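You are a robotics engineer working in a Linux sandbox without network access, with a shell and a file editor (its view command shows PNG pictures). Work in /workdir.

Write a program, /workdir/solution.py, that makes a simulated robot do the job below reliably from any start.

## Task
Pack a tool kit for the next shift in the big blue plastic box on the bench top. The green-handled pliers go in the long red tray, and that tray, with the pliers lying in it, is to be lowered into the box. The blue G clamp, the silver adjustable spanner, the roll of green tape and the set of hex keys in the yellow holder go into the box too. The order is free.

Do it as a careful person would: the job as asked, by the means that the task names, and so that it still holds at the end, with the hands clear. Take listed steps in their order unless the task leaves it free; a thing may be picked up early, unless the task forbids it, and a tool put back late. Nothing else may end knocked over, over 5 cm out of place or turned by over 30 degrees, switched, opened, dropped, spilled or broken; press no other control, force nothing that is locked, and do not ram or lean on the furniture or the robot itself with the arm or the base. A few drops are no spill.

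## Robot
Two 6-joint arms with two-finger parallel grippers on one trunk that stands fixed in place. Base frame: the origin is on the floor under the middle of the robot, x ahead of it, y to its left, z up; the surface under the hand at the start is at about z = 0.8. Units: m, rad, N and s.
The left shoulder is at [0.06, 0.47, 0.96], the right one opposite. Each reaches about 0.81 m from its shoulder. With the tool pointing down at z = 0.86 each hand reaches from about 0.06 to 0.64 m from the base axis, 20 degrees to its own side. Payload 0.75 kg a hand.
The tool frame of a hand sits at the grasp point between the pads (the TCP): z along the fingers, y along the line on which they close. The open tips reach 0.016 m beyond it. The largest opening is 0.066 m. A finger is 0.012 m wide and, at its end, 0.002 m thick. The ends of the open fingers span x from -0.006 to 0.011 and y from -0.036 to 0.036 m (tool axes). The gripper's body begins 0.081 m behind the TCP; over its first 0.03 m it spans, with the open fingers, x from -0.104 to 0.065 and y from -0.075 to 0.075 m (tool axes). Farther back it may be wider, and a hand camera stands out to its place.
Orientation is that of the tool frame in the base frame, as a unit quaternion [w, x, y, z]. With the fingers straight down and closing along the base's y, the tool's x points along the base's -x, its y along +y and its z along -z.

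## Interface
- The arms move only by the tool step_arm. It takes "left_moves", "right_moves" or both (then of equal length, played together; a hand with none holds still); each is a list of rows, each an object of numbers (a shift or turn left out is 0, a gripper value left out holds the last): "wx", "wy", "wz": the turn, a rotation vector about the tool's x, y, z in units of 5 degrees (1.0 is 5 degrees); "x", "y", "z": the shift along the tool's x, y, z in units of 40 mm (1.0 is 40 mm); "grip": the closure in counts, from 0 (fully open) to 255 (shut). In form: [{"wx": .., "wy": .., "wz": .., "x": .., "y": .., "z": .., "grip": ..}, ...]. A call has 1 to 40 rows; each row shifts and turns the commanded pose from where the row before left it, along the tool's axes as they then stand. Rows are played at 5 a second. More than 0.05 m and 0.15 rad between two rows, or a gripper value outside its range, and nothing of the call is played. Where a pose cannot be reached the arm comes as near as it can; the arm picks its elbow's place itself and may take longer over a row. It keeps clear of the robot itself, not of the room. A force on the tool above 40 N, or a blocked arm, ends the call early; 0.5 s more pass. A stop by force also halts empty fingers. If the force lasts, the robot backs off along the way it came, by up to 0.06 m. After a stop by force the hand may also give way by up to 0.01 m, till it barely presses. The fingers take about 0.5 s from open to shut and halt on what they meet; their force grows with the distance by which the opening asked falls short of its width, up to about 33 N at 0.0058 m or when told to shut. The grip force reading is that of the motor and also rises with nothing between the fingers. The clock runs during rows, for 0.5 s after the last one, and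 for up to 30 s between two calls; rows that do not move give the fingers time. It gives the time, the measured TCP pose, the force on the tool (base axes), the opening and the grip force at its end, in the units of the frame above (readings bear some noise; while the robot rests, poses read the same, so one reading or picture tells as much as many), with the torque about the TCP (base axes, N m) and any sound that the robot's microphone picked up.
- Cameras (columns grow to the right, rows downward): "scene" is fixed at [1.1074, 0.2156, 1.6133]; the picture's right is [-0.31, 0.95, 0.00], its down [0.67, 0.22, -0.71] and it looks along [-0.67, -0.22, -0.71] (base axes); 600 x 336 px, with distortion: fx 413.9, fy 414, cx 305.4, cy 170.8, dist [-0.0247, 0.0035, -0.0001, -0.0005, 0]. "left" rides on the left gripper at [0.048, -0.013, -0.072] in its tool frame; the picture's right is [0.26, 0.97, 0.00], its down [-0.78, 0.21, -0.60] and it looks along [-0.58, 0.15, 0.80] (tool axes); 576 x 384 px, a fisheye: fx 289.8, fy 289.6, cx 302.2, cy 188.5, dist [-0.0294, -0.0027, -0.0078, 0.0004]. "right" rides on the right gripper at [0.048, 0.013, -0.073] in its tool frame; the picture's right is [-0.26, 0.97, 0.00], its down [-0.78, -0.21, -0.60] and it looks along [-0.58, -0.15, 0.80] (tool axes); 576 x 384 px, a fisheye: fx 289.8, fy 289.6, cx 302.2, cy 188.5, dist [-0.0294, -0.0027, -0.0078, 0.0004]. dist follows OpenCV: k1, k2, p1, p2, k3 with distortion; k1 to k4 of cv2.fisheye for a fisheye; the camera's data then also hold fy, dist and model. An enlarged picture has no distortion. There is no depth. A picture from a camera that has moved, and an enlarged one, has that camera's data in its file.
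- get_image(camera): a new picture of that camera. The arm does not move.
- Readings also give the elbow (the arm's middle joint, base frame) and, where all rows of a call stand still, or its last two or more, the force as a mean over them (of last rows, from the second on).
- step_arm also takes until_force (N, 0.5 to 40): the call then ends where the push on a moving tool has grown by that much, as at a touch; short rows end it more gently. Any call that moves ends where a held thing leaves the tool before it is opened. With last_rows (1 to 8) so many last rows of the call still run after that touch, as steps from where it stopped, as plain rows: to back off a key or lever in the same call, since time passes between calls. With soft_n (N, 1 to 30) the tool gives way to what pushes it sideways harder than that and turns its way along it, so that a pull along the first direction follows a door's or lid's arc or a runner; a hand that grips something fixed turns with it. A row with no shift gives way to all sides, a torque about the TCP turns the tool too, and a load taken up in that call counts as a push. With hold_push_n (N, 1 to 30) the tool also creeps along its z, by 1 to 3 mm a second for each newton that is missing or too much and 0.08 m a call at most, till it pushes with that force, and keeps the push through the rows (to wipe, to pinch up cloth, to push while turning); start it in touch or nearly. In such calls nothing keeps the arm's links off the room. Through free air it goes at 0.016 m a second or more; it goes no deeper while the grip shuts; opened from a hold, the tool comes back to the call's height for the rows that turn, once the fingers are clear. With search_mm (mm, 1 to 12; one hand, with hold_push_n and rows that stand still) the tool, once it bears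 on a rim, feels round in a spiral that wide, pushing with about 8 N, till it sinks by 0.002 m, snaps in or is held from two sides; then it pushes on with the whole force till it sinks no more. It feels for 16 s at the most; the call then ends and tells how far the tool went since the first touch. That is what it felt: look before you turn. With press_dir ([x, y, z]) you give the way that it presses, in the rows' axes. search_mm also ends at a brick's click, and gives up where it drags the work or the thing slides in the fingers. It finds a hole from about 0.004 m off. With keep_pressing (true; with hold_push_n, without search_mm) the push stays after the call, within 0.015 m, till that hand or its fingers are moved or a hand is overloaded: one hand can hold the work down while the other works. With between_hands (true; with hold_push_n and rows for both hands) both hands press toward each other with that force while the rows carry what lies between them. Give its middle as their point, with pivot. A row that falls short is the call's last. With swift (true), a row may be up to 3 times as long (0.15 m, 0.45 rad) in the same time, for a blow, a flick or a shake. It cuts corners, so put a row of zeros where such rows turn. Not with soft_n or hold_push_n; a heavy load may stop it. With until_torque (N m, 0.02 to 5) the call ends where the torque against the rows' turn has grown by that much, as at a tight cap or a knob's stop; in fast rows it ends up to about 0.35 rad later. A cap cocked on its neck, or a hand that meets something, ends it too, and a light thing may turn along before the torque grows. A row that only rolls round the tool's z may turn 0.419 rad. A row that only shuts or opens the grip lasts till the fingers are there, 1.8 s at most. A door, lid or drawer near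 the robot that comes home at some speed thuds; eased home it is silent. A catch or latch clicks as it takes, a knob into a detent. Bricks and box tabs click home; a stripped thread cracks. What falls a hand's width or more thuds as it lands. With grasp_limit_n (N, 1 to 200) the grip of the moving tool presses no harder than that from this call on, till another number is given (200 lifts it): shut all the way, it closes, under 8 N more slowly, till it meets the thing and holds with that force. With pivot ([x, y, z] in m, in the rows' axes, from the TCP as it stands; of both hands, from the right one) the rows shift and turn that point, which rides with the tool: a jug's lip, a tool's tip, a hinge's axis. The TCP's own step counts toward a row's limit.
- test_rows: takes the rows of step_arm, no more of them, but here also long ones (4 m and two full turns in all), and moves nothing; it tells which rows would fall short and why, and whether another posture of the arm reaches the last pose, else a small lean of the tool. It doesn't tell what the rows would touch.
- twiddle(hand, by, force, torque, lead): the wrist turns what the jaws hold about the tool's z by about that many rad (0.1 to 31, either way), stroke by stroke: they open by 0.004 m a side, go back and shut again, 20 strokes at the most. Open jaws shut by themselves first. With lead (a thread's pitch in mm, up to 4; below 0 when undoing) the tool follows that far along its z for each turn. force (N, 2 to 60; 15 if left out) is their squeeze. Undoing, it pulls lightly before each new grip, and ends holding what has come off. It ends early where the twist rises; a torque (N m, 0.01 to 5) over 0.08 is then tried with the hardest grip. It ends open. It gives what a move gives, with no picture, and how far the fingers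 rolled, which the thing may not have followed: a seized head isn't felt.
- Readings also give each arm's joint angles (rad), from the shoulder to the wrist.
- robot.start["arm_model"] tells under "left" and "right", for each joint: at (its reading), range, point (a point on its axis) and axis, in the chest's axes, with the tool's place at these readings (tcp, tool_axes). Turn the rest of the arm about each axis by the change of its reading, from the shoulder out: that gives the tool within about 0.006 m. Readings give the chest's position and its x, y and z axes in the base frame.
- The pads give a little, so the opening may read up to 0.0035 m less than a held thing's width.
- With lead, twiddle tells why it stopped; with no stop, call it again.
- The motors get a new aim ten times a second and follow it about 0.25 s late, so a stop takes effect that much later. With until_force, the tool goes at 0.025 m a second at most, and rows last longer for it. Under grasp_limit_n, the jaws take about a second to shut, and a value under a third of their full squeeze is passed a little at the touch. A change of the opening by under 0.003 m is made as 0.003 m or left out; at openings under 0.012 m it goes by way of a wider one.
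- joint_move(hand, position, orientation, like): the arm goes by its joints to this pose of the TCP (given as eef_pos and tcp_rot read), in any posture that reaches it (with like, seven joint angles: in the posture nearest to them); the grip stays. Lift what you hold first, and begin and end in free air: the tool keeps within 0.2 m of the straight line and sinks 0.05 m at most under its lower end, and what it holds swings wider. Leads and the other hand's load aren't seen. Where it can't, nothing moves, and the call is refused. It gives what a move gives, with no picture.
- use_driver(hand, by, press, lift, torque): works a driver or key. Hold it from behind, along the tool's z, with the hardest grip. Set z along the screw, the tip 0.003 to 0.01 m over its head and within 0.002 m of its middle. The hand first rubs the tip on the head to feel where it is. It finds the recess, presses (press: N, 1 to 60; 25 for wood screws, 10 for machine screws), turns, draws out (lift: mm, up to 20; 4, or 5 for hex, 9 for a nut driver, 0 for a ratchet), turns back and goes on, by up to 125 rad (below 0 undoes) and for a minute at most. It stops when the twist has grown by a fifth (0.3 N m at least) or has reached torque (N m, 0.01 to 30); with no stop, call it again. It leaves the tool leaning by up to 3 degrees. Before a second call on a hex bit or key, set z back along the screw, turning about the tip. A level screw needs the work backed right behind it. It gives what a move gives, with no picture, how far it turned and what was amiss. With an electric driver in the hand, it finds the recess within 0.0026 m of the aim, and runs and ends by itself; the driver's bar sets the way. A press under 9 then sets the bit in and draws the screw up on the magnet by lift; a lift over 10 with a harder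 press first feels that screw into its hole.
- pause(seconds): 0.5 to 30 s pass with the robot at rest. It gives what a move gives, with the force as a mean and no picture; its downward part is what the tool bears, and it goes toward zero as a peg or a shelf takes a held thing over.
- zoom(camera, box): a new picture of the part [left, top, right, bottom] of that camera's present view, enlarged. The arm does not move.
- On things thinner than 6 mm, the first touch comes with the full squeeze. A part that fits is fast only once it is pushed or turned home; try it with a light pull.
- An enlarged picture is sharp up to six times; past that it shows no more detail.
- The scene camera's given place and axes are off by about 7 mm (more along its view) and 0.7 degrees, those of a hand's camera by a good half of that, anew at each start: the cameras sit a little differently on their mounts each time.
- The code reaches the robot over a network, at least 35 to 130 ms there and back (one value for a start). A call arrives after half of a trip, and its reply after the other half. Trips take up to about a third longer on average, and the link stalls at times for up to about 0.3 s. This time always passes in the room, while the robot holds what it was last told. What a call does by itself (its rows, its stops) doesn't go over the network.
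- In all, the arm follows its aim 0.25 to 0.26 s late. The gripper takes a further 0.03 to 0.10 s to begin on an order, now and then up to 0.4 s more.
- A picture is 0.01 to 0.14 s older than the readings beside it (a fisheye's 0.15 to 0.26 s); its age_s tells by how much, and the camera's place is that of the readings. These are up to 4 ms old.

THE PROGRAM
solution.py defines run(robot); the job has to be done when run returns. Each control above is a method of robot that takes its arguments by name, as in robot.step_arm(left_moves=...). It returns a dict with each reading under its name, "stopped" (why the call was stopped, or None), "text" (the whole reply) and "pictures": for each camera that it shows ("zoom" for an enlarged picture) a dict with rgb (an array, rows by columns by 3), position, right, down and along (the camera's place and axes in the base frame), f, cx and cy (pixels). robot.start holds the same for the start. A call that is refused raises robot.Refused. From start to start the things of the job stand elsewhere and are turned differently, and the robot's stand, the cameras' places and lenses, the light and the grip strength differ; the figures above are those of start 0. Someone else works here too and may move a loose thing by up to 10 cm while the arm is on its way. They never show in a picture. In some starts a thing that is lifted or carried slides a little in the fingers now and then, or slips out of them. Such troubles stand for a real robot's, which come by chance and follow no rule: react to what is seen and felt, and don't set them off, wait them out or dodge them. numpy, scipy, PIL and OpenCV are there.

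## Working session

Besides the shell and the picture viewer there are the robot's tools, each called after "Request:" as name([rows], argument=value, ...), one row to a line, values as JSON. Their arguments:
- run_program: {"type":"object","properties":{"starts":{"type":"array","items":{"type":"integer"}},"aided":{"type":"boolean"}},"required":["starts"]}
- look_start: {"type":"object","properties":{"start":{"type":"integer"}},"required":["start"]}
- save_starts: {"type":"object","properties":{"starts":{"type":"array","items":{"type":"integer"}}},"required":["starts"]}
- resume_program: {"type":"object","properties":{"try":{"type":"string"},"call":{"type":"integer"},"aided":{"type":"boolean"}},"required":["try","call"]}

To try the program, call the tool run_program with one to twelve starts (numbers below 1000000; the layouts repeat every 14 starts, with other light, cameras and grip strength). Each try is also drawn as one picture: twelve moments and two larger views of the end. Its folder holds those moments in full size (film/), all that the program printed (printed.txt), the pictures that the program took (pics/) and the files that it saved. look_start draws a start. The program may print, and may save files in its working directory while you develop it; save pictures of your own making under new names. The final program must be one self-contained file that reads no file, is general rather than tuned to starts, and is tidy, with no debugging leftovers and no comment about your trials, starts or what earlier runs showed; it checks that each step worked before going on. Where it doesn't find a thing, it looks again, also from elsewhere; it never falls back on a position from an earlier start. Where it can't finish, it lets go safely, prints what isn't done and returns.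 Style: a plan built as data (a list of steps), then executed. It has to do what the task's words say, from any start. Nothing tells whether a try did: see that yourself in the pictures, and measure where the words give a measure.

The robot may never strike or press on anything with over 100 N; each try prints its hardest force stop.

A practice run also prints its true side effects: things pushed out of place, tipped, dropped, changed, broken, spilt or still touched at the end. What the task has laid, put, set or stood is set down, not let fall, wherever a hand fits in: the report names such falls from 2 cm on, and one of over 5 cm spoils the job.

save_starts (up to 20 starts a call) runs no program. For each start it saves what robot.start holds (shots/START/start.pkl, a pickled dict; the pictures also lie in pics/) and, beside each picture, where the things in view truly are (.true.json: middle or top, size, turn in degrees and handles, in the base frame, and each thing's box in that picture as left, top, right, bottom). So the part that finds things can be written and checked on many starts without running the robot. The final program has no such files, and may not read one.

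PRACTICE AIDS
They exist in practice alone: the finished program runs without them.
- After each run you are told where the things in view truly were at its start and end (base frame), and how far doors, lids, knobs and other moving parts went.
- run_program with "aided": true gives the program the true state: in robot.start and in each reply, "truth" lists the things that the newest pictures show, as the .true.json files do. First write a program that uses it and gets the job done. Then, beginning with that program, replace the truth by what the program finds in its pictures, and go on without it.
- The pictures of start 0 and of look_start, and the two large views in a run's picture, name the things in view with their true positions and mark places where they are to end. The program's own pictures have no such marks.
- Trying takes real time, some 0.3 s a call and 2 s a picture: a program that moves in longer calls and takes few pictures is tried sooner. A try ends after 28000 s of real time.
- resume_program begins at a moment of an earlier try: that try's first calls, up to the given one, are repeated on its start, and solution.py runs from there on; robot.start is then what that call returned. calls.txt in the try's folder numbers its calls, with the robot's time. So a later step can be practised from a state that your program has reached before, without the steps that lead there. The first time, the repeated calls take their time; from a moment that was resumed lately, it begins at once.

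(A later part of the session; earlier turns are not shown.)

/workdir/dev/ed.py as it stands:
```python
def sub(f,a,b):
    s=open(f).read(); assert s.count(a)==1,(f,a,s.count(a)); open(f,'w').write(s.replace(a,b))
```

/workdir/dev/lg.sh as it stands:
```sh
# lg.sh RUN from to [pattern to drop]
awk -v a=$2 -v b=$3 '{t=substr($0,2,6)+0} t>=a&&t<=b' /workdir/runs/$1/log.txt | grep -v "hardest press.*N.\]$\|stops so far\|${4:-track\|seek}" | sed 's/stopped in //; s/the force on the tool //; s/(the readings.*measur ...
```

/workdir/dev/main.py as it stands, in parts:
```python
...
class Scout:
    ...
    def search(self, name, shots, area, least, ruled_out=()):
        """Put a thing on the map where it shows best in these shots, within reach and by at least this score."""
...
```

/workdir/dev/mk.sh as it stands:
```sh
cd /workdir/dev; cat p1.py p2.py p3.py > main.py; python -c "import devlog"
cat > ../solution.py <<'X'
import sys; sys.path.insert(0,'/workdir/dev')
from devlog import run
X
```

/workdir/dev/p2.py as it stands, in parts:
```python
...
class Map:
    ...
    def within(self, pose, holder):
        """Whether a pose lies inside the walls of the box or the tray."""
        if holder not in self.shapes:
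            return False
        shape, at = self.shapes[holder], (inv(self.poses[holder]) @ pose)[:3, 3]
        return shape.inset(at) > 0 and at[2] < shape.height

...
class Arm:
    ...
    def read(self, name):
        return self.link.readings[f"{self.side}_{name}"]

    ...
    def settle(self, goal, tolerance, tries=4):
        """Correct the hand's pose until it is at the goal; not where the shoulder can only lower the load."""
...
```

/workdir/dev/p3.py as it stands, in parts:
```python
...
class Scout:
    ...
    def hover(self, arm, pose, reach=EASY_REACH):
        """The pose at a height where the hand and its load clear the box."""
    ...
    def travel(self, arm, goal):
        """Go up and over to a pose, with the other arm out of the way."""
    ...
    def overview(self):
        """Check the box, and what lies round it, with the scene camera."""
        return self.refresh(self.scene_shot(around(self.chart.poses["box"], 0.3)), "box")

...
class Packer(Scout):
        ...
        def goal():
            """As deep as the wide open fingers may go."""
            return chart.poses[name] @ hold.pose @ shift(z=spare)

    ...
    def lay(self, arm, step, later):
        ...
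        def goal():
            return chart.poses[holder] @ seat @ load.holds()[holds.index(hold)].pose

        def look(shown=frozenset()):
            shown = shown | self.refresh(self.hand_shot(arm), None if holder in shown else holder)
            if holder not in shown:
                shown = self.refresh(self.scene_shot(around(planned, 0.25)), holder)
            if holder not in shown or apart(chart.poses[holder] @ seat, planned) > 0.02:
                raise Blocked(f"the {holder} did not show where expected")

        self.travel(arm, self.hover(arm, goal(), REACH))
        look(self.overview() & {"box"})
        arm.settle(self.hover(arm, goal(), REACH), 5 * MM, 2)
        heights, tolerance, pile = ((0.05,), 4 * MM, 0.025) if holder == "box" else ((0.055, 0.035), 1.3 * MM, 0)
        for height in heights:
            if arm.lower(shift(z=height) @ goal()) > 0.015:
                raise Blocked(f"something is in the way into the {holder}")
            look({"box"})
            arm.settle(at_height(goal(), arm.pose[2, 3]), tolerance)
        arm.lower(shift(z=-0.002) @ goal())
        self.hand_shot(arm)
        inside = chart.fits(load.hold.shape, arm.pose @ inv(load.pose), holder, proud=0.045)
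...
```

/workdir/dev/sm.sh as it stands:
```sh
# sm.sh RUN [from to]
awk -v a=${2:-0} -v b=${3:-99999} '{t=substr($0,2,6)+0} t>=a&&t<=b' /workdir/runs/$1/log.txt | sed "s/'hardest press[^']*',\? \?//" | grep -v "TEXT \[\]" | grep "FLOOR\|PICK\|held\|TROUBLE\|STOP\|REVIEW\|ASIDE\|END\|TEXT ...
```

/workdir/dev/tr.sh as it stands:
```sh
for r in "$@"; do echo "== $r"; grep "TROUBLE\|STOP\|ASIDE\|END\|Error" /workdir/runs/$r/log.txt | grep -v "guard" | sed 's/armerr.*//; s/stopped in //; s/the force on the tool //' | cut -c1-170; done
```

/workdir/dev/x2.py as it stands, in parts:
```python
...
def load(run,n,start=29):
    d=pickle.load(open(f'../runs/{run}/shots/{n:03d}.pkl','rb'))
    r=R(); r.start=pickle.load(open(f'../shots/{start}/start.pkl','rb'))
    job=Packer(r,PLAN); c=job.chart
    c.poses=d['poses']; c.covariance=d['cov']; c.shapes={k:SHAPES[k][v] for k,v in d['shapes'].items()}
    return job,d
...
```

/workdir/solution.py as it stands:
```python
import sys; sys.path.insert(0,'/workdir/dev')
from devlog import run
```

Request:
run_program(starts=[85,72,73,75,76,77,78,79,81,82,83,84], aided=true)

```text
start 85: the program ran to its end; ended at 731 s after 518 calls; force stops 0; side effects: none; picture: runs/037_start85/film.png
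truly, at the start (base frame, m): pliers middle [0.316, 0.437, 0.808], turned 178.0 degrees; pin tray middle [0.404, 0.348, 0.812], turned -8.0 degrees; parts tote middle [0.442, 0.067, 0.86], turned -1.0 degrees; g clamp middle [0.447, -0.216, 0.813], turned -6.0 degrees; adjustable spanner middle [0.461, -0.373, 0.808], turned 157.0 degrees; insulating tape middle [0.702, -0.161, 0.809], turned 83.0 degrees; hex key set middle [0.675, 0.278, 0.814], turned 3.0 degrees
truly, at the end (base frame, m): pliers middle [0.507, 0.113, 0.816], turned -90.0 degrees; pin tray middle [0.515, 0.1, 0.816], turned 89.0 degrees; parts tote middle [0.442, 0.067, 0.86], turned -1.0 degrees; g clamp middle [0.407, -0.061, 0.823], turned 1.0 degrees; adjustable spanner middle [0.428, -0.04, 0.812], turned 179.0 degrees; insulating tape middle [0.382, 0.108, 0.813], turned 142.0 degrees; hex key set middle [0.432, 0.18, 0.818], turned 59.0 degrees
The kit is packed.

start 72: the program ran to its end; ended at 583 s after 406 calls; force stops 0; side effects: none; picture: runs/037_start72/film.png
truly, at the start (base frame, m): pliers middle [0.349, 0.45, 0.808], turned 26.0 degrees; pin tray middle [0.456, 0.314, 0.812], turned 7.0 degrees; parts tote middle [0.48, 0.0, 0.86], turned -90.0 degrees; g clamp middle [0.453, -0.276, 0.813], turned -24.0 degrees; adjustable spanner middle [0.402, -0.443, 0.808], turned -26.0 degrees; insulating tape middle [0.622, -0.382, 0.809], turned -172.0 degrees; hex key set middle [0.664, 0.295, 0.814], turned 106.0 degrees
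truly, at the end (base frame, m): pliers middle [0.407, 0.088, 0.816], turned -1.0 degrees; pin tray middle [0.423, 0.094, 0.816], turned -3.0 degrees; parts tote middle [0.48, 0.0, 0.86], turned -90.0 degrees; g clamp middle [0.399, -0.084, 0.817], turned -2.0 degrees; adjustable spanner middle [0.558, -0.021, 0.812], turned 60.0 degrees; insulating tape middle [0.361, 0.001, 0.813], turned -87.0 degrees; hex key set middle [0.456, 0.014, 0.818], turned 166.0 degrees
The kit is packed.

start 73: the program ran to its end; ended at 570 s after 384 calls; force stops 0; side effects: none; picture: runs/037_start73/film.png
truly, at the start (base frame, m): pliers middle [0.453, 0.512, 0.808], turned -101.0 degrees; pin tray middle [0.419, 0.267, 0.812], turned 175.0 degrees; parts tote middle [0.439, 0.011, 0.86], turned -83.0 degrees; g clamp middle [0.476, -0.253, 0.813], turned 174.0 degrees; adjustable spanner middle [0.482, -0.469, 0.808], turned -8.0 degrees; insulating tape middle [0.684, -0.221, 0.809], turned -117.0 degrees; hex key set middle [0.695, 0.325, 0.814], turned -23.0 degrees
truly, at the end (base frame, m): pliers middle [0.492, 0.109, 0.816], turned -173.0 degrees; pin tray middle [0.48, 0.101, 0.816], turned -174.0 degrees; parts tote middle [0.439, 0.011, 0.86], turned -83.0 degrees; g clamp middle [0.323, 0.008, 0.817], turned -82.0 degrees; adjustable spanner middle [0.487, -0.056, 0.812], turned 172.0 degrees; insulating tape middle [0.422, 0.023, 0.813], turned -42.0 degrees; hex key set middle [0.524, 0.01, 0.818], turned -38.0 degrees
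The kit is packed.

start 75: the program ran to its end; ended at 734 s after 518 calls; force stops 0; side effects: none; picture: runs/037_start75/film.png
truly, at the start (base frame, m): pliers middle [0.442, 0.502, 0.808], turned -109.0 degrees; pin tray middle [0.377, 0.279, 0.812], turned -10.0 degrees; parts tote middle [0.44, 0.028, 0.86], turned -90.0 degrees; g clamp middle [0.33, -0.222, 0.813], turned 6.0 degrees; adjustable spanner middle [0.372, -0.429, 0.808], turned -20.0 degrees; insulating tape middle [0.637, -0.207, 0.809], turned -143.0 degrees; hex key set middle [0.584, 0.317, 0.814], turned -167.0 degrees
truly, at the end (base frame, m): pliers middle [0.38, 0.103, 0.816], turned 2.0 degrees; pin tray middle [0.393, 0.111, 0.816], turned -179.0 degrees; parts tote middle [0.44, 0.028, 0.86], turned -90.0 degrees; g clamp middle [0.36, -0.051, 0.817], turned 1.0 degrees; adjustable spanner middle [0.363, 0.043, 0.812], turned 0.0 degrees; insulating tape middle [0.513, -0.007, 0.813], turned -143.0 degrees; hex key set middle [0.559, 0.053, 0.818], turned -179.0 degrees
Trouble: the clamp slipped out of the fingers.
The kit is packed.

start 76: the program ran to its end; ended at 651 s after 422 calls; force stops 0; side effects: none; picture: runs/037_start76/film.png
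truly, at the start (base frame, m): pliers middle [0.458, 0.446, 0.808], turned -95.0 degrees; pin tray middle [0.43, 0.231, 0.812], turned -8.0 degrees; parts tote middle [0.497, 0.0, 0.86], turned -90.0 degrees; g clamp middle [0.4, -0.261, 0.813], turned 27.0 degrees; adjustable spanner middle [0.455, -0.399, 0.808], turned -179.0 degrees; insulating tape middle [0.66, -0.356, 0.809], turned -31.0 degrees; hex key set middle [0.68, 0.307, 0.814], turned -63.0 degrees
truly, at the end (base frame, m): pliers middle [0.462, 0.11, 0.816], turned -179.0 degrees; pin tray middle [0.449, 0.104, 0.816], turned -1.0 degrees; parts tote middle [0.497, 0.0, 0.86], turned -90.0 degrees; g clamp middle [0.41, -0.076, 0.819], turned 0.0 degrees; adjustable spanner middle [0.53, -0.059, 0.812], turned 3.0 degrees; insulating tape middle [0.385, 0.025, 0.813], turned 34.0 degrees; hex key set middle [0.518, 0.025, 0.818], turned 15.0 degrees
truly, parts that move: emergency stop slides from 0 (shut) to 8 (open) mm: -0 at the start, -0 to -0 on the way, -0 at the end
The kit is packed.

start 77: the program ran to its end; ended at 746 s after 521 calls; force stops 0; side effects: none; picture: runs/037_start77/film.png
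truly, at the start (base frame, m): pliers middle [0.338, 0.546, 0.808], turned -38.0 degrees; pin tray middle [0.375, 0.329, 0.812], turned -2.0 degrees; parts tote middle [0.444, 0.05, 0.86], turned -90.0 degrees; g clamp middle [0.315, -0.223, 0.813], turned -159.0 degrees; adjustable spanner middle [0.548, -0.347, 0.808], turned -16.0 degrees; insulating tape middle [0.665, -0.242, 0.809], turned -81.0 degrees; hex key set middle [0.594, 0.37, 0.814], turned -47.0 degrees
truly, at the end (base frame, m): pliers middle [0.57, 0.031, 0.816], turned 90.0 degrees; pin tray middle [0.562, 0.044, 0.816], turned -90.0 degrees; parts tote middle [0.444, 0.05, 0.86], turned -90.0 degrees; g clamp middle [0.308, 0.04, 0.817], turned -91.0 degrees; adjustable spanner middle [0.451, 0.038, 0.812], turned 61.0 degrees; insulating tape middle [0.394, 0.062, 0.813], turned -75.0 degrees; hex key set middle [0.397, 0.13, 0.818], turned 29.0 degrees
Trouble: the pliers slipped out of the fingers.
Trouble: the clamp slipped out of the fingers.
The kit is packed.

start 78: the program ran to its end; ended at 601 s after 393 calls; force stops 0; side effects: none; picture: runs/037_start78/film.png
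truly, at the start (base frame, m): pliers middle [0.401, 0.509, 0.808], turned 180.0 degrees; pin tray middle [0.435, 0.329, 0.812], turned -91.0 degrees; parts tote middle [0.45, -0.01, 0.86], turned -99.0 degrees; g clamp middle [0.547, -0.285, 0.813], turned 157.0 degrees; adjustable spanner middle [0.541, -0.437, 0.808], turned 177.0 degrees; insulating tape middle [0.754, -0.375, 0.809], turned -130.0 degrees; hex key set middle [0.65, 0.38, 0.814], turned -34.0 degrees
truly, at the end (base frame, m): pliers middle [0.506, 0.079, 0.816], turned 173.0 degrees; pin tray middle [0.492, 0.074, 0.816], turned -9.0 degrees; parts tote middle [0.45, -0.01, 0.86], turned -99.0 degrees; g clamp middle [0.316, -0.025, 0.817], turned -98.0 degrees; adjustable spanner middle [0.562, -0.063, 0.812], turned -131.0 degrees; insulating tape middle [0.523, -0.009, 0.813], turned -98.0 degrees; hex key set middle [0.413, -0.015, 0.818], turned -99.0 degrees
The kit is packed.

start 79: the program ran to its end; ended at 679 s after 478 calls; force stops 0; side effects: none; picture: runs/037_start79/film.png
truly, at the start (base frame, m): pliers middle [0.317, 0.561, 0.808], turned -177.0 degrees; pin tray middle [0.497, 0.328, 0.812], turned -177.0 degrees; parts tote middle [0.358, 0.057, 0.86], turned 178.0 degrees; g clamp middle [0.357, -0.261, 0.813], turned -179.0 degrees; adjustable spanner middle [0.315, -0.371, 0.808], turned 179.0 degrees; insulating tape middle [0.612, -0.1, 0.809], turned -167.0 degrees; hex key set middle [0.526, 0.421, 0.814], turned -27.0 degrees
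truly, at the end (base frame, m): pliers middle [0.352, 0.184, 0.816], turned -2.0 degrees; pin tray middle [0.363, 0.19, 0.816], turned -2.0 degrees; parts tote middle [0.358, 0.057, 0.86], turned 178.0 degrees; g clamp middle [0.279, -0.018, 0.817], turned -94.0 degrees; adjustable spanner middle [0.379, -0.006, 0.812], turned -76.0 degrees; insulating tape middle [0.45, 0.005, 0.813], turned 156.0 degrees; hex key set middle [0.418, 0.104, 0.818], turned -18.0 degrees
truly, parts that move: emergency stop slides from 0 (shut) to 8 (open) mm: -0 at the start, -0 to -0 on the way, -0 at the end
The kit is packed.

start 81: the program ran to its end; ended at 758 s after 532 calls; force stops 0; side effects: none; picture: runs/037_start81/film.png
truly, at the start (base frame, m): pliers middle [0.379, 0.43, 0.808], turned 58.0 degrees; pin tray middle [0.383, 0.212, 0.812], turned -169.0 degrees; parts tote middle [0.408, -0.106, 0.86], turned -84.0 degrees; g clamp middle [0.389, -0.356, 0.813], turned 4.0 degrees; adjustable spanner middle [0.42, -0.477, 0.808], turned 0.0 degrees; insulating tape middle [0.718, -0.353, 0.809], turned -175.0 degrees; hex key set middle [0.648, 0.149, 0.814], turned 104.0 degrees
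truly, at the end (base frame, m): pliers middle [0.284, -0.132, 0.816], turned 94.0 degrees; pin tray middle [0.275, -0.121, 0.816], turned 95.0 degrees; parts tote middle [0.408, -0.106, 0.86], turned -84.0 degrees; g clamp middle [0.485, -0.164, 0.817], turned 6.0 degrees; adjustable spanner middle [0.452, -0.073, 0.812], turned 53.0 degrees; insulating tape middle [0.361, -0.023, 0.813], turned -107.0 degrees; hex key set middle [0.363, -0.139, 0.818], turned 82.0 degrees
Trouble: the pliers did not show where expected.
The kit is packed.

start 82: the program ran to its end; ended at 568 s after 370 calls; force stops 0; side effects: none; picture: runs/037_start82/film.png
truly, at the start (base frame, m): pliers middle [0.498, 0.403, 0.808], turned 31.0 degrees; pin tray middle [0.447, 0.264, 0.812], turned -166.0 degrees; parts tote middle [0.44, -0.019, 0.86], turned -90.0 degrees; g clamp middle [0.4, -0.309, 0.813], turned 0.0 degrees; adjustable spanner middle [0.405, -0.411, 0.808], turned 6.0 degrees; insulating tape middle [0.66, -0.343, 0.809], turned 72.0 degrees; hex key set middle [0.631, 0.296, 0.814], turned -112.0 degrees
truly, at the end (base frame, m): pliers middle [0.402, 0.067, 0.816], turned 0.0 degrees; pin tray middle [0.413, 0.075, 0.816], turned 0.0 degrees; parts tote middle [0.44, -0.021, 0.86], turned -90.0 degrees; g clamp middle [0.372, -0.088, 0.817], turned 0.0 degrees; adjustable spanner middle [0.489, -0.006, 0.812], turned 180.0 degrees; insulating tape middle [0.51, -0.092, 0.813], turned 43.0 degrees; hex key set middle [0.32, -0.01, 0.818], turned -179.0 degrees
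truly, parts that move: emergency stop slides from 0 (shut) to 8 (open) mm: -0 at the start, -0 to -0 on the way, -0 at the end
The kit is packed.

start 83: the program ran to its end; ended at 652 s after 454 calls; force stops 0; side effects: none; picture: runs/037_start83/film.png
truly, at the start (base frame, m): pliers middle [0.522, 0.412, 0.808], turned 128.0 degrees; pin tray middle [0.519, 0.273, 0.812], turned 1.0 degrees; parts tote middle [0.473, 0.001, 0.86], turned 3.0 degrees; g clamp middle [0.481, -0.287, 0.813], turned -173.0 degrees; adjustable spanner middle [0.398, -0.418, 0.808], turned -164.0 degrees; insulating tape middle [0.704, -0.208, 0.809], turned 44.0 degrees; hex key set middle [0.722, 0.328, 0.814], turned -6.0 degrees
truly, at the end (base frame, m): pliers middle [0.478, 0.138, 0.816], turned -175.0 degrees; pin tray middle [0.468, 0.129, 0.816], turned 4.0 degrees; parts tote middle [0.473, 0.001, 0.86], turned 3.0 degrees; g clamp middle [0.395, -0.082, 0.817], turned -94.0 degrees; adjustable spanner middle [0.548, -0.079, 0.812], turned -117.0 degrees; insulating tape middle [0.485, -0.038, 0.813], turned 31.0 degrees; hex key set middle [0.515, 0.041, 0.818], turned -12.0 degrees
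Trouble: the tape did not show where expected.
The kit is packed.

start 84: the program ran to its end; ended at 686 s after 477 calls; force stops 2, the hardest at 40 N; side effects: none; picture: runs/037_start84/film.png
truly, at the start (base frame, m): pliers middle [0.38, 0.388, 0.808], turned 123.0 degrees; pin tray middle [0.538, 0.212, 0.812], turned -174.0 degrees; parts tote middle [0.44, -0.05, 0.86], turned -90.0 degrees; g clamp middle [0.415, -0.331, 0.813], turned 5.0 degrees; adjustable spanner middle [0.464, -0.45, 0.808], turned -170.0 degrees; insulating tape middle [0.66, -0.322, 0.809], turned 139.0 degrees; hex key set middle [0.601, 0.332, 0.814], turned -39.0 degrees
truly, at the end (base frame, m): pliers middle [0.313, -0.062, 0.816], turned 90.0 degrees; pin tray middle [0.307, -0.05, 0.816], turned 91.0 degrees; parts tote middle [0.44, -0.05, 0.86], turned -90.0 degrees; g clamp middle [0.433, -0.133, 0.824], turned 2.0 degrees; adjustable spanner middle [0.44, -0.025, 0.812], turned -151.0 degrees; insulating tape middle [0.551, -0.051, 0.813], turned 163.0 degrees; hex key set middle [0.404, 0.021, 0.818], turned 15.0 degrees
Trouble: the clamp did not show where expected.
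The kit is packed.
```

```bash
cd /workdir/dev; sh tr.sh 037_start84 037_start82 037_start81 037_start83 037_start77 037_start75 | cut -c1-150; cat > y3.py <<'E'
import glob,re,sys,os
import numpy as np
B={}
for d in sorted(glob.glob('/workdir/runs/*_start*')):
    if int(os.path.basename(d)[:3])<int(sys.argv[1]) or not os.path.exists(d+'/log.txt'): continue
    L=open(d+'/log.txt').read().split('\n'); name=None; held=False
    for i,l in enumerate(L):
        m=re.search(r'PICK (\w+( keys)?)',l)
        if m: name=m.group(1); held=False
        if 'slipped' in l or 'missed' in l: held=False
        m=re.search(r'w ([\d.]+) grip (\d+)',l)
        if m and int(m.group(2))==255: held=True
        elif m and held:
            held=False
            nxt=[x for x in L[i+1:i+6] if ' -> ' in x][:2]
            b=[float(re.search(r' b[-\d.]+/([-\d.]+)',x).group(1)) for x in nxt]
            n=0
            for x in L[i+1:]:
                if 'grip 0' in x or 'PICK' in x or 'FIND' in x: break
                n+=' -> ' in x
            B.setdefault(name,[]).append(b[0])
            if n>3: print(os.path.basename(d),l[:8],name,b,n)
for n in B: print(n,len(B[n]),np.percentile(B[n],[5,50,95,100]).round(1))
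E
python y3.py 37
```

```text
== 037_start84
[ 113.0]    #65 l5 F [-20  10  -9] w 47.1 STOP row 5 (left hand): passed its limit at 40 N (the readings are from after the stop); the commanded pose 
[ 115.7]    #67 l9 F [-28  15 -11] w 47.1 STOP row 6 (left hand): passed its limit at 40 N (the readings are from after the stop); the commanded pose 
[ 357.3] TROUBLE the clamp did not show where expected
[ 365.3] ASIDE clamp (400.2 -352.6 799.9 | 0.0 -0.1 yaw -165.9)
[ 686.0] END cpu 105 calls 477 views 91
== 037_start82
[ 567.6] END cpu 107 calls 370 views 81
== 037_start81
[  73.5] TROUBLE the pliers did not show where expected
[ 420.4] ASIDE clamp (388.3 -418.8 800.2 | -0.5 0.1 yaw 4.2)
[ 757.6] END cpu 121 calls 532 views 94
== 037_start83
[  44.3] ASIDE tray (449.6 322.8 800.1 | 0.1 -0.1 yaw -28.6)
[ 565.8] TROUBLE the tape did not show where expected
[ 651.5] END cpu 96 calls 454 views 90
== 037_start77
[  96.8] TROUBLE the pliers slipped out of the fingers
[ 465.5] TROUBLE the clamp slipped out of the fingers
[ 746.3] END cpu 110 calls 521 views 89
== 037_start75
[ 339.4] ASIDE clamp (328.7 -283.9 800.0 | -0.3 0.0 yaw 6.4)
[ 469.9] TROUBLE the clamp slipped out of the fingers
[ 734.2] END cpu 111 calls 518 views 92
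pliers 13 [-0.5 -0.1  0.4  0.5]
tray 16 [-0.3  0.4  0.8  0.9]
spanner 12 [-0.4  0.4  0.7  0.8]
clamp 16 [-0.7 -0.   1.   1. ]
hex keys 13 [-0.2  0.4  0.8  0.8]
tape 12 [-0.2  0.5  1.   1.1]
```

```bash
cd /workdir/dev; sh lg.sh 037_start84 98 135 | cut -c1-190; echo; grep "track box" /workdir/runs/037_start82/log.txt | awk '{print $1,$2,$3,$4,$(NF-5),$(NF-4),$(NF-3),$(NF-2)}' | head -0; python - <<'E'
import pickle,glob
last=None
for f in sorted(glob.glob('/workdir/runs/037_start82/shots/*.pkl')):
    d=pickle.load(open(f,'rb')); c=d['truth']['box']['centre']
    if c!=last: print(f[-7:],c); last=c
E
```

```text
[  98.3]   v17 held 0.91/0.85 in hand (3.1 -0.0 -23.0 | -0.9 -18.0 yaw 179.8) world (371.8 386.5 838.9 | -0.6 -2.3 yaw 123.4)
[ 101.1]    #58 l10 F [  1   1 -12] w 47.1 -> (366.8 394.3 979.5 | -0.3 -15.7 yaw -56.6) miss [-0.7  0.8 -0. ] 0.3 L349 b16.6/1.9 D47
[ 102.2]   v18 held 0.90/0.85 in hand (3.2 -0.2 -22.6 | -0.4 -18.6 yaw -179.8) world (371.3 387.3 959.1 | -0.4 -2.8 yaw 123.8)
[ 102.2] LAY
[ 102.2] CHOSE pliers 1 (13.9 -0.0 20.5 | 0.0 -12.5 yaw 180.0) L 581
[ 109.3]    #61 l32 F [-31  16 -14] w 47.1 -> (546.0 213.1 997.9 | -0.1 -3.6 yaw 5.2) miss [ 3.5  2.7 -5.2] 1.0 L589 b1.9/-10.1 D88
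[ 110.6]   v20 held 0.78/0.85 in hand (3.0 0.0 -23.2 | -0.6 -18.6 yaw 179.8) world (553.7 216.3 969.9 | -1.2 -15.4 yaw -174.5)
[ 113.0]    #65 l5 F [-20  10  -9] w 47.1 STOP row 5: passed its limit at 40 N  -> (546.0 213.2 998.6 | -0.1 -3.6 yaw 5.0) miss [-0.7  0.  -1.7] 0.3 L588 b14.8/2.9 D88
[ 114.1]    #66 l3 F [-3  1 -1] w 47.1 -> (546.0 213.2 998.6 | -0.1 -3.6 yaw 5.0) miss [ 1.4 -0.6  1.2] 0.3 L589 b3.9/-8.1 D88
[ 115.7]    #67 l9 F [-28  15 -11] w 47.1 STOP row 6: passed its limit at 40 N  -> (546.9 212.8 979.5 | -0.1 -3.9 yaw 5.1) miss [-0.5  0.4  8.8] 0.6 L585 b1.9/-10.1 D88
[ 117.7]    #68 l7 F [ 34 -17   6] w 47.1 -> (546.9 212.8 979.5 | -0.1 -3.9 yaw 5.1) miss [0.4 0.3 2. ] 0.4 L580 b15.3/3.4 D88
[ 119.6]    #69 l7 F [ 16 -10   5] w 47.1 -> (546.5 213.0 959.3 | -0.1 -3.8 yaw 5.1) miss [-0.6  0.2  4.2] 0.4 L573 b8.2/-3.8 D88
[ 121.2]    #70 l5 F [ 5 -3  5] w 47.1 -> (546.3 213.1 939.0 | -0.1 -3.8 yaw 5.1) miss [-0.7  0.6  0.5] 0.3 L565 b2.5/-9.5 D88
[ 122.8]    #71 l5 F [ 6 -4  4] w 47.1 -> (546.1 213.2 918.8 | -0.1 -3.7 yaw 5.1) miss [-0.5 -1.4 -0.8] 0.2 L561 b2.0/-9.9 D88
[ 124.2]    #72 l4 F [ 5 -3  4] w 47.1 -> (546.0 213.2 898.5 | -0.1 -3.6 yaw 5.0) miss [ 0.1  0.4 -0.3] 0.2 L555 b2.2/-9.8 D88
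[ 125.2]   v21 held 0.91/0.86 in hand (3.0 0.0 -23.2 | -0.4 -19.1 yaw 179.8) world (550.8 214.2 874.7 | -0.3 -15.6 yaw -175.2)
[ 126.8]    #75 l3 F [ 22 -10  -2] w 47.1 -> (546.2 214.4 897.2 | -0.0 -3.6 yaw 5.4) miss [ 0.3  0.3 -1.3] 0.0 L555 b12.0/0.1 D88
[ 128.0]    #76 l3 F [ 24 -13  -4] w 47.1 -> (546.2 214.4 897.2 | -0.0 -3.6 yaw 5.4) miss [ 0.2 -0.3 -0.1] 0.3 L554 b15.3/3.3 D88
[ 129.4]    #77 l4 F [ 3 -2  4] w 47.1 -> (546.2 214.4 878.5 | -0.0 -3.6 yaw 5.4) miss [-0.2 -0.3  1.2] 0.1 L551 b2.1/-9.9 D88
[ 130.4]   v22 held 0.91/0.86 in hand (2.9 0.0 -23.2 | -0.3 -19.3 yaw 179.9) world (550.2 214.6 856.3 | -0.4 -15.8 yaw -174.7)
[ 132.2]    #80 l4 F [ 2 -2  4] w 47.1 -> (546.4 214.7 860.4 | 0.0 -3.6 yaw 5.2) miss [-1.  -0.2  0.5] 0.1 L546 b1.9/-10.1 D88
[ 133.6]    #81 l4 F [ 4 -3  6] w 47.1 -> (546.4 214.8 841.4 | -0.1 -3.6 yaw 5.2) miss [-0.  -1.5  1.8] 0.5 L544 b0.6/-11.4 D88
[ 134.7]   v23 held 0.90/0.85 in hand (2.5 0.0 -22.4 | -0.8 -16.8 yaw 179.8) world (550.3 213.6 820.5 | -0.2 -13.2 yaw -174.8)

004.pkl [0.44, -0.019, 0.86]
057.pkl [0.44, -0.021, 0.86]
```

```bash
cd /workdir/dev; grep -n "v55\|v56\|v57" /workdir/runs/037_start82/log.txt | head -3 | cut -c1-60; a=$(grep " v56 " /workdir/runs/037_start82/log.txt | head -1 | cut -c2-7); b=$(grep " v57 " /workdir/runs/037_start82/log.txt | head -1 | cut -c2-7); sh sm.sh 037_start82 | grep PICK; sh lg.sh 037_start82 $a $b | cut -c1-170
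```

```text
355:[ 379.9]   v55 held 0.75/0.63 in hand (-17.5 -39.8 -10.9
356:[ 379.9]   v55 right track tray 1.00/0.22 ok (415.2 78.7
357:[ 379.9]   v55 right track pliers 0.97/0.44 ok (405.4 78
[ 44.2] PICK pliers left cost 0.95 hand (7.0 0.0 19.0 | 0.0 0.0 yaw 180.0) 
[ 130.0] PICK tray left cost 4.12 hand (-23.1 32.7 18.7 | -7.4 28.1 yaw 2.0) 
[ 232.4] PICK spanner right cost 1.52 hand (15.8 1.0 14.8 | 0.0 38.0 yaw 0.0) 
[ 316.4] PICK clamp right cost 0.10 hand (14.5 37.3 20.3 | 7.9 -12.0 yaw 0.8) 
[ 406.9] PICK hex keys left cost 5.46 hand (4.6 2.5 22.9 | -11.9 8.1 yaw 0.8) 
[ 493.4] PICK tape right cost 0.53 hand (-15.3 18.9 19.8 | -0.0 -32.0 yaw 30.0) 
[ 387.6]   v56 held 0.75/0.61 in hand (-17.1 -39.8 -8.1 | -9.3 13.7 yaw 0.8) world (370.4 -86.7 808.7 | -0.5 1.2 yaw 0.7)
[ 389.7]    #249 r2 F [2 5 7] w 32.2 grip 128 gf 0.0
[ 391.1]    #250 r4 F [ -1   0 -10] w 32.8 -> (384.8 -49.0 842.3 | 9.0 -12.3 yaw -0.1) miss [ 1.3 -1.1  0.6] 0.4 L486 b12.3/-0.0
[ 392.6]    #251 r5 F [ -1  -1 -10] w 32.8 -> (384.8 -49.0 866.3 | 9.0 -12.3 yaw -0.1) miss [1.1 0.3 1.5] 0.3 L491 b12.4/0.1
```

```bash
cd /workdir/runs; ls 030_start57 029_start29; grep -l -i "tipped" */*.txt | head; cd /workdir/dev; python - <<'E'
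from ed import sub
sub('p3.py','''        self.travel(arm, self.hover(arm, goal(), REACH))
        look(self.overview() & {"box"})
        arm.settle(self.hover(arm, goal(), REACH), 5 * MM, 2)
''','''        reach = REACH if chart.within(planned, "box") else EASY_REACH
        self.travel(arm, self.hover(arm, goal(), reach))
        look(self.overview() & {"box"})
        arm.settle(self.hover(arm, goal(), reach), 5 * MM, 2)
''')
E
cat > y4.py <<'E'
import glob,re,pickle,sys,os
import numpy as np
# what happened after each slip
for d in sorted(glob.glob('/workdir/runs/*_start*')):
    if int(os.path.basename(d)[:3])<int(sys.argv[1]) or not os.path.exists(d+'/log.txt'): continue
    L=open(d+'/log.txt').read().split('\n'); tg=None
    for i,l in enumerate(L):
        if 'grip 255' in l: tg=float(l[1:7])
        m=re.search(r'TROUBLE the (.*) (slipped|began)',l)
        if not m: continue
        name=m.group(1)
        mv=[x for x in L[:i] if ' -> ' in x][-1]; g=[float(v) for v in re.search(r'-> \((\S+) (\S+) (\S+)',mv).groups()]; miss=[float(v) for v in re.search(r'miss \[(.*?)\]',mv).group(1).split()]
        vs=[int(re.search(r' v(\d+) ',x).group(1)) for x in L[i:] if re.search(r' v\d+ .*(track|adopt) '+name,x)][:1]
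        vb=[int(re.search(r' v(\d+) ',x).group(1)) for x in L[:i] if re.search(r' v\d+ .*(track|adopt) '+name,x)][-1:]
        try:
            t=pickle.load(open(f'{d}/shots/{vs[0]:03d}.pkl','rb'))['truth'][name]; t0=pickle.load(open(f'{d}/shots/{vb[0]:03d}.pkl','rb'))['truth'][name]
        except Exception as e: continue
        print(os.path.basename(d)[1:].replace('_start',':'),name,m.group(2),'dt %.1f'%(float(l[1:7])-tg),'z %.0f'%(g[2]+miss[2]),'moved %.0f'%(1000*np.linalg.norm(np.subtract(t['centre'],t0['centre']))),'tilt',t['tilt'],'z',t['centre'][2])
E
python y4.py 20
```

```text
029_start29:
calls.txt
film
film.png
log.txt
ov
pics
printed.txt
shots
solution.py

030_start57:
calls.txt
film
film.png
log.txt
ov
pics
printed.txt
shots
solution.py
20:11 clamp slipped dt 6.1 z 858 moved 16 tilt 0 z 0.813
20:13 clamp slipped dt 36.8 z 896 moved 296 tilt 0 z 0.817
20:8 clamp slipped dt 7.0 z 850 moved 8 tilt 0 z 0.813
20:9 spanner slipped dt 7.6 z 856 moved 6 tilt 0 z 0.808
21:13 clamp slipped dt 11.2 z 1010 moved 124 tilt 98 z 0.89
21:15 pliers slipped dt 2.2 z 818 moved 3 tilt 1 z 0.808
21:15 hex keys slipped dt 7.0 z 860 moved 55 tilt 0 z 0.814
21:17 clamp slipped dt 2.4 z 822 moved 9 tilt 0 z 0.813
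21:18 clamp slipped dt 8.5 z 981 moved 74 tilt 1 z 0.812
21:22 clamp slipped dt 11.3 z 1014 moved 142 tilt 101 z 0.89
21:24 hex keys slipped dt 2.3 z 825 moved 8 tilt 0 z 0.814
27:29 clamp slipped dt 5.6 z 861 moved 5 tilt 0 z 0.813
27:29 clamp slipped dt 6.0 z 852 moved 6 tilt 0 z 0.813
27:32 clamp slipped dt 5.4 z 855 moved 21 tilt 0 z 0.813
27:36 tape slipped dt 2.9 z 820 moved 66 tilt 0 z 0.809
28:29 clamp slipped dt 5.6 z 851 moved 10 tilt 0 z 0.813
29:29 clamp slipped dt 11.9 z 978 moved 219 tilt 159 z 0.823
29:35 pliers slipped dt 5.5 z 865 moved 18 tilt 1 z 0.808
30:57 pliers slipped dt 5.8 z 858 moved 90 tilt 179 z 0.808
30:57 hex keys slipped dt 2.7 z 830 moved 9 tilt 0 z 0.814
30:58 tray slipped dt 1.9 z 821 moved 2 tilt 0 z 0.812
30:58 spanner slipped dt 6.1 z 861 moved 12 tilt 0 z 0.808
30:60 clamp slipped dt 2.4 z 820 moved 1 tilt 0 z 0.813
30:66 hex keys slipped dt 5.4 z 862 moved 38 tilt 0 z 0.814
31:66 tray slipped dt 5.8 z 858 moved 29 tilt 0 z 0.812
31:66 tray slipped dt 2.2 z 818 moved 2 tilt 0 z 0.812
37:75 clamp slipped dt 5.3 z 858 moved 23 tilt 0 z 0.813
37:77 pliers slipped dt 2.7 z 819 moved 8 tilt 1 z 0.808
37:77 clamp slipped dt 2.3 z 820 moved 3 tilt 0 z 0.813
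```

```bash
cd /workdir/dev; sh mk.sh
```

```text
(no output)
```

Request:
run_program(starts=[98,99,102,104,105,106,107,108,109,110,111,112], aided=true)

```text
start 98: the program ran to its end; ended at 620 s after 420 calls; force stops 0; side effects: none; picture: runs/038_start98/film.png
truly, at the start (base frame, m): pliers middle [0.38, 0.388, 0.808], turned 123.0 degrees; pin tray middle [0.538, 0.212, 0.812], turned -174.0 degrees; parts tote middle [0.44, -0.05, 0.86], turned -90.0 degrees; g clamp middle [0.415, -0.331, 0.813], turned 5.0 degrees; adjustable spanner middle [0.464, -0.45, 0.808], turned -170.0 degrees; insulating tape middle [0.66, -0.322, 0.809], turned 139.0 degrees; hex key set middle [0.601, 0.332, 0.814], turned -39.0 degrees
truly, at the end (base frame, m): pliers middle [0.313, -0.063, 0.816], turned 89.0 degrees; pin tray middle [0.306, -0.052, 0.816], turned 89.0 degrees; parts tote middle [0.44, -0.05, 0.86], turned -90.0 degrees; g clamp middle [0.456, -0.13, 0.817], turned 0.0 degrees; adjustable spanner middle [0.451, -0.025, 0.812], turned -151.0 degrees; insulating tape middle [0.575, -0.062, 0.813], turned -171.0 degrees; hex key set middle [0.416, 0.021, 0.818], turned 15.0 degrees
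Trouble: the hex keys did not show where expected.
The kit is packed.

start 99: the program ran to its end; ended at 832 s after 566 calls; force stops 0; side effects: pliers tipped; picture: runs/038_start99/film.png
truly, at the start (base frame, m): pliers middle [0.316, 0.437, 0.808], turned 178.0 degrees; pin tray middle [0.404, 0.348, 0.812], turned -8.0 degrees; parts tote middle [0.442, 0.067, 0.86], turned -1.0 degrees; g clamp middle [0.447, -0.216, 0.813], turned -6.0 degrees; adjustable spanner middle [0.461, -0.373, 0.808], turned 157.0 degrees; insulating tape middle [0.702, -0.161, 0.809], turned 83.0 degrees; hex key set middle [0.675, 0.278, 0.814], turned 3.0 degrees
truly, at the end (base frame, m): pliers middle [0.431, 0.177, 0.816], turned 12.0 degrees; pin tray middle [0.444, 0.172, 0.816], turned -168.0 degrees; parts tote middle [0.442, 0.067, 0.86], turned -1.0 degrees; g clamp middle [0.355, -0.013, 0.822], turned -104.0 degrees; adjustable spanner middle [0.373, 0.002, 0.812], turned -78.0 degrees; insulating tape middle [0.506, 0.03, 0.813], turned 82.0 degrees; hex key set middle [0.664, 0.219, 0.814], turned -4.0 degrees
truly, parts that move: emergency stop slides from 0 (shut) to 8 (open) mm: -0 at the start, -0 to -0 on the way, -0 at the end
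Trouble: the pliers slipped out of the fingers.
Trouble: the hex keys did not show where expected.
Trouble: the hex keys cannot be reached.
Trouble: the hex keys cannot be reached.
Trouble: the hex keys cannot be reached.
Trouble: the hex keys cannot be reached.
Trouble: the hex keys cannot be reached.
Trouble: the hex keys cannot be reached.
Trouble: the hex keys cannot be reached.
Trouble: the hex keys cannot be reached.
Not done: the hex keys into the box.

start 102: the program ran to its end; ended at 719 s after 503 calls; force stops 0; side effects: none; picture: runs/038_start102/film.png
truly, at the start (base frame, m): pliers middle [0.422, 0.413, 0.808], turned 179.0 degrees; pin tray middle [0.458, 0.309, 0.812], turned 4.0 degrees; parts tote middle [0.505, 0.05, 0.86], turned -90.0 degrees; g clamp middle [0.349, -0.182, 0.813], turned -7.0 degrees; adjustable spanner middle [0.39, -0.395, 0.808], turned 16.0 degrees; insulating tape middle [0.74, -0.279, 0.809], turned -41.0 degrees; hex key set middle [0.684, 0.315, 0.814], turned 28.0 degrees
truly, at the end (base frame, m): pliers middle [0.469, 0.125, 0.816], turned 0.0 degrees; pin tray middle [0.481, 0.132, 0.816], turned 179.0 degrees; parts tote middle [0.505, 0.05, 0.86], turned -90.0 degrees; g clamp middle [0.426, -0.032, 0.822], turned 0.0 degrees; adjustable spanner middle [0.412, 0.002, 0.812], turned 13.0 degrees; insulating tape middle [0.395, 0.068, 0.813], turned 100.0 degrees; hex key set middle [0.611, 0.002, 0.818], turned -31.0 degrees
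Trouble: the spanner slipped out of the fingers.
The kit is packed.

start 104: the program ran to its end; ended at 726 s after 503 calls; force stops 0; side effects: none; picture: runs/038_start104/film.png
truly, at the start (base frame, m): pliers middle [0.458, 0.446, 0.808], turned -95.0 degrees; pin tray middle [0.43, 0.231, 0.812], turned -8.0 degrees; parts tote middle [0.497, 0.0, 0.86], turned -90.0 degrees; g clamp middle [0.4, -0.261, 0.813], turned 27.0 degrees; adjustable spanner middle [0.455, -0.399, 0.808], turned -179.0 degrees; insulating tape middle [0.66, -0.356, 0.809], turned -31.0 degrees; hex key set middle [0.68, 0.307, 0.814], turned -63.0 degrees
truly, at the end (base frame, m): pliers middle [0.572, 0.091, 0.816], turned 179.0 degrees; pin tray middle [0.559, 0.084, 0.816], turned -1.0 degrees; parts tote middle [0.497, 0.0, 0.86], turned -90.0 degrees; g clamp middle [0.413, -0.083, 0.817], turned -1.0 degrees; adjustable spanner middle [0.539, -0.011, 0.812], turned -1.0 degrees; insulating tape middle [0.365, 0.059, 0.813], turned 29.0 degrees; hex key set middle [0.37, -0.011, 0.818], turned -151.0 degrees
Trouble: the pliers did not show where expected.
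Trouble: the pliers did not show where expected.
The kit is packed.

start 105: the program ran to its end; ended at 635 s after 425 calls; force stops 0; side effects: none; picture: runs/038_start105/film.png
truly, at the start (base frame, m): pliers middle [0.338, 0.546, 0.808], turned -38.0 degrees; pin tray middle [0.375, 0.329, 0.812], turned -2.0 degrees; parts tote middle [0.444, 0.05, 0.86], turned -90.0 degrees; g clamp middle [0.315, -0.223, 0.813], turned -159.0 degrees; adjustable spanner middle [0.548, -0.347, 0.808], turned -16.0 degrees; insulating tape middle [0.665, -0.242, 0.809], turned -80.0 degrees; hex key set middle [0.594, 0.37, 0.814], turned -47.0 degrees
truly, at the end (base frame, m): pliers middle [0.546, 0.044, 0.816], turned 90.0 degrees; pin tray middle [0.539, 0.054, 0.816], turned -90.0 degrees; parts tote middle [0.444, 0.05, 0.86], turned -90.0 degrees; g clamp middle [0.31, 0.028, 0.817], turned -89.0 degrees; adjustable spanner middle [0.468, 0.018, 0.812], turned 92.0 degrees; insulating tape middle [0.412, -0.019, 0.813], turned -107.0 degrees; hex key set middle [0.397, 0.116, 0.818], turned 30.0 degrees
truly, parts that move: emergency stop slides from 0 (shut) to 8 (open) mm: -0 at the start, -0 to -0 on the way, -0 at the end; line stop button slides from 0 (shut) to 6 (open) mm: -0 at the start, -0 to -0 on the way, -0 at the end
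The kit is packed.

start 106: the program ran to its end; ended at 555 s after 382 calls; force stops 0; side effects: adjustable spanner was dropped, not set down; adjustable spanner was let fall 15 cm into its place; picture: runs/038_start106/film.png
truly, at the start (base frame, m): pliers middle [0.401, 0.509, 0.808], turned 180.0 degrees; pin tray middle [0.435, 0.329, 0.812], turned -91.0 degrees; parts tote middle [0.45, -0.01, 0.86], turned -99.0 degrees; g clamp middle [0.547, -0.285, 0.813], turned 157.0 degrees; adjustable spanner middle [0.541, -0.437, 0.808], turned 177.0 degrees; insulating tape middle [0.754, -0.375, 0.809], turned -130.0 degrees; hex key set middle [0.65, 0.38, 0.814], turned -34.0 degrees
truly, at the end (base frame, m): pliers middle [0.493, 0.092, 0.816], turned 172.0 degrees; pin tray middle [0.48, 0.086, 0.816], turned -8.0 degrees; parts tote middle [0.45, -0.009, 0.86], turned -99.0 degrees; g clamp middle [0.331, -0.014, 0.817], turned -98.0 degrees; adjustable spanner middle [0.502, -0.207, 0.808], turned -179.0 degrees; insulating tape middle [0.583, -0.028, 0.813], turned -97.0 degrees; hex key set middle [0.458, 0.003, 0.818], turned -24.0 degrees
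Trouble: the spanner slipped out of the fingers.
Trouble: the spanner cannot be reached.
Trouble: the spanner cannot be reached.
Trouble: the spanner cannot be reached.
Trouble: the spanner cannot be reached.
Trouble: the spanner cannot be reached.
Trouble: the spanner cannot be reached.
Trouble: the spanner cannot be reached.
Trouble: the spanner cannot be reached.
Not done: the spanner into the box.

start 107: the program ran to its end; ended at 701 s after 519 calls; force stops 0; side effects: none; picture: runs/038_start107/film.png
truly, at the start (base frame, m): pliers middle [0.317, 0.561, 0.808], turned -177.0 degrees; pin tray middle [0.497, 0.328, 0.812], turned -177.0 degrees; parts tote middle [0.358, 0.057, 0.86], turned 178.0 degrees; g clamp middle [0.357, -0.261, 0.813], turned -179.0 degrees; adjustable spanner middle [0.315, -0.371, 0.808], turned 179.0 degrees; insulating tape middle [0.612, -0.1, 0.809], turned -167.0 degrees; hex key set middle [0.526, 0.421, 0.814], turned -27.0 degrees; oil bottle cap middle [0.72, 0.182, 1.003], turned -90.0 degrees
truly, at the end (base frame, m): pliers middle [0.359, 0.183, 0.816], turned -168.0 degrees; pin tray middle [0.349, 0.173, 0.816], turned -168.0 degrees; parts tote middle [0.358, 0.057, 0.86], turned 178.0 degrees; g clamp middle [0.28, -0.013, 0.817], turned -92.0 degrees; adjustable spanner middle [0.377, -0.018, 0.812], turned -76.0 degrees; insulating tape middle [0.441, 0.03, 0.813], turned 179.0 degrees; hex key set middle [0.432, 0.104, 0.818], turned -2.0 degrees; route card middle [0.625, 0.5, 0.801], turned -90.0 degrees
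Trouble: the pliers did not show where expected.
The kit is packed.

start 108: the program ran to its end; ended at 675 s after 484 calls; force stops 0; side effects: none; picture: runs/038_start108/film.png
truly, at the start (base frame, m): pliers middle [0.373, 0.433, 0.808], turned 167.0 degrees; pin tray middle [0.435, 0.293, 0.812], turned -179.0 degrees; parts tote middle [0.49, 0.05, 0.86], turned -90.0 degrees; g clamp middle [0.408, -0.197, 0.813], turned 10.0 degrees; adjustable spanner middle [0.376, -0.387, 0.808], turned -32.0 degrees; insulating tape middle [0.652, -0.157, 0.809], turned 179.0 degrees; hex key set middle [0.689, 0.27, 0.814], turned -3.0 degrees
truly, at the end (base frame, m): pliers middle [0.418, 0.125, 0.816], turned -1.0 degrees; pin tray middle [0.43, 0.132, 0.816], turned 0.0 degrees; parts tote middle [0.49, 0.05, 0.86], turned -90.0 degrees; g clamp middle [0.409, -0.032, 0.823], turned 0.0 degrees; adjustable spanner middle [0.419, -0.012, 0.812], turned 1.0 degrees; insulating tape middle [0.378, 0.062, 0.813], turned -117.0 degrees; hex key set middle [0.546, 0.025, 0.818], turned -44.0 degrees
Trouble: the tray did not show where expected.
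The kit is packed.

start 109: the program ran to its end; ended at 649 s after 474 calls; force stops 1, the hardest at 40 N; side effects: none; picture: runs/038_start109/film.png
truly, at the start (base frame, m): pliers middle [0.379, 0.43, 0.808], turned 58.0 degrees; pin tray middle [0.383, 0.212, 0.812], turned -169.0 degrees; parts tote middle [0.408, -0.106, 0.86], turned -84.0 degrees; g clamp middle [0.389, -0.356, 0.813], turned 4.0 degrees; adjustable spanner middle [0.42, -0.477, 0.808], turned 0.0 degrees; insulating tape middle [0.718, -0.353, 0.809], turned -175.0 degrees; hex key set middle [0.648, 0.149, 0.814], turned 104.0 degrees
truly, at the end (base frame, m): pliers middle [0.285, -0.132, 0.816], turned 96.0 degrees; pin tray middle [0.276, -0.123, 0.816], turned 96.0 degrees; parts tote middle [0.408, -0.106, 0.86], turned -84.0 degrees; g clamp middle [0.488, -0.165, 0.817], turned 6.0 degrees; adjustable spanner middle [0.451, -0.077, 0.812], turned 52.0 degrees; insulating tape middle [0.35, -0.026, 0.813], turned -67.0 degrees; hex key set middle [0.35, -0.135, 0.818], turned 82.0 degrees
truly, parts that move: emergency stop slides from 0 (shut) to 8 (open) mm: -0 at the start, -0 to -0 on the way, -0 at the end
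The kit is packed.

start 110: the program ran to its end; ended at 588 s after 389 calls; force stops 0; side effects: none; picture: runs/038_start110/film.png
truly, at the start (base frame, m): pliers middle [0.498, 0.403, 0.808], turned 31.0 degrees; pin tray middle [0.447, 0.264, 0.812], turned -166.0 degrees; parts tote middle [0.44, -0.019, 0.86], turned -90.0 degrees; g clamp middle [0.4, -0.309, 0.813], turned 0.0 degrees; adjustable spanner middle [0.405, -0.411, 0.808], turned 6.0 degrees; insulating tape middle [0.66, -0.343, 0.809], turned 71.0 degrees; hex key set middle [0.631, 0.296, 0.814], turned -112.0 degrees
truly, at the end (base frame, m): pliers middle [0.404, 0.071, 0.816], turned 0.0 degrees; pin tray middle [0.415, 0.078, 0.816], turned -1.0 degrees; parts tote middle [0.44, -0.019, 0.86], turned -90.0 degrees; g clamp middle [0.372, -0.087, 0.817], turned 0.0 degrees; adjustable spanner middle [0.493, -0.003, 0.812], turned -180.0 degrees; insulating tape middle [0.515, -0.089, 0.813], turned 8.0 degrees; hex key set middle [0.319, -0.008, 0.818], turned -151.0 degrees
Trouble: the hex keys did not show where expected.
The kit is packed.

start 111: the program ran to its end; ended at 617 s after 438 calls; force stops 0; side effects: none; picture: runs/038_start111/film.png
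truly, at the start (base frame, m): pliers middle [0.522, 0.412, 0.808], turned 128.0 degrees; pin tray middle [0.519, 0.273, 0.812], turned 1.0 degrees; parts tote middle [0.473, 0.001, 0.86], turned 3.0 degrees; g clamp middle [0.481, -0.287, 0.813], turned -173.0 degrees; adjustable spanner middle [0.398, -0.418, 0.808], turned -164.0 degrees; insulating tape middle [0.704, -0.208, 0.809], turned 44.0 degrees; hex key set middle [0.722, 0.328, 0.814], turned -6.0 degrees
truly, at the end (base frame, m): pliers middle [0.465, 0.147, 0.816], turned -177.0 degrees; pin tray middle [0.454, 0.139, 0.816], turned 3.0 degrees; parts tote middle [0.473, 0.001, 0.86], turned 3.0 degrees; g clamp middle [0.4, -0.074, 0.822], turned -88.0 degrees; adjustable spanner middle [0.429, -0.066, 0.813], turned -86.0 degrees; hex key set middle [0.482, 0.039, 0.818], turned -86.0 degrees
The kit is packed.

start 112: the program ran to its end; ended at 711 s after 477 calls; force stops 0; side effects: none; picture: runs/038_start112/film.png
truly, at the start (base frame, m): pliers middle [0.38, 0.388, 0.808], turned 123.0 degrees; pin tray middle [0.538, 0.212, 0.812], turned -174.0 degrees; parts tote middle [0.44, -0.05, 0.86], turned -90.0 degrees; g clamp middle [0.415, -0.331, 0.813], turned 5.0 degrees; adjustable spanner middle [0.464, -0.45, 0.808], turned -170.0 degrees; insulating tape middle [0.66, -0.322, 0.809], turned 139.0 degrees; hex key set middle [0.601, 0.332, 0.814], turned -39.0 degrees
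truly, at the end (base frame, m): pliers middle [0.289, -0.027, 0.816], turned -91.0 degrees; pin tray middle [0.296, -0.039, 0.816], turned 90.0 degrees; parts tote middle [0.44, -0.05, 0.86], turned -90.0 degrees; g clamp middle [0.457, -0.131, 0.817], turned -1.0 degrees; adjustable spanner middle [0.442, -0.027, 0.812], turned -150.0 degrees; insulating tape middle [0.565, -0.052, 0.813], turned 170.0 degrees; hex key set middle [0.403, 0.018, 0.818], turned 13.0 degrees
Trouble: the pliers did not show where expected.
The kit is packed.
```

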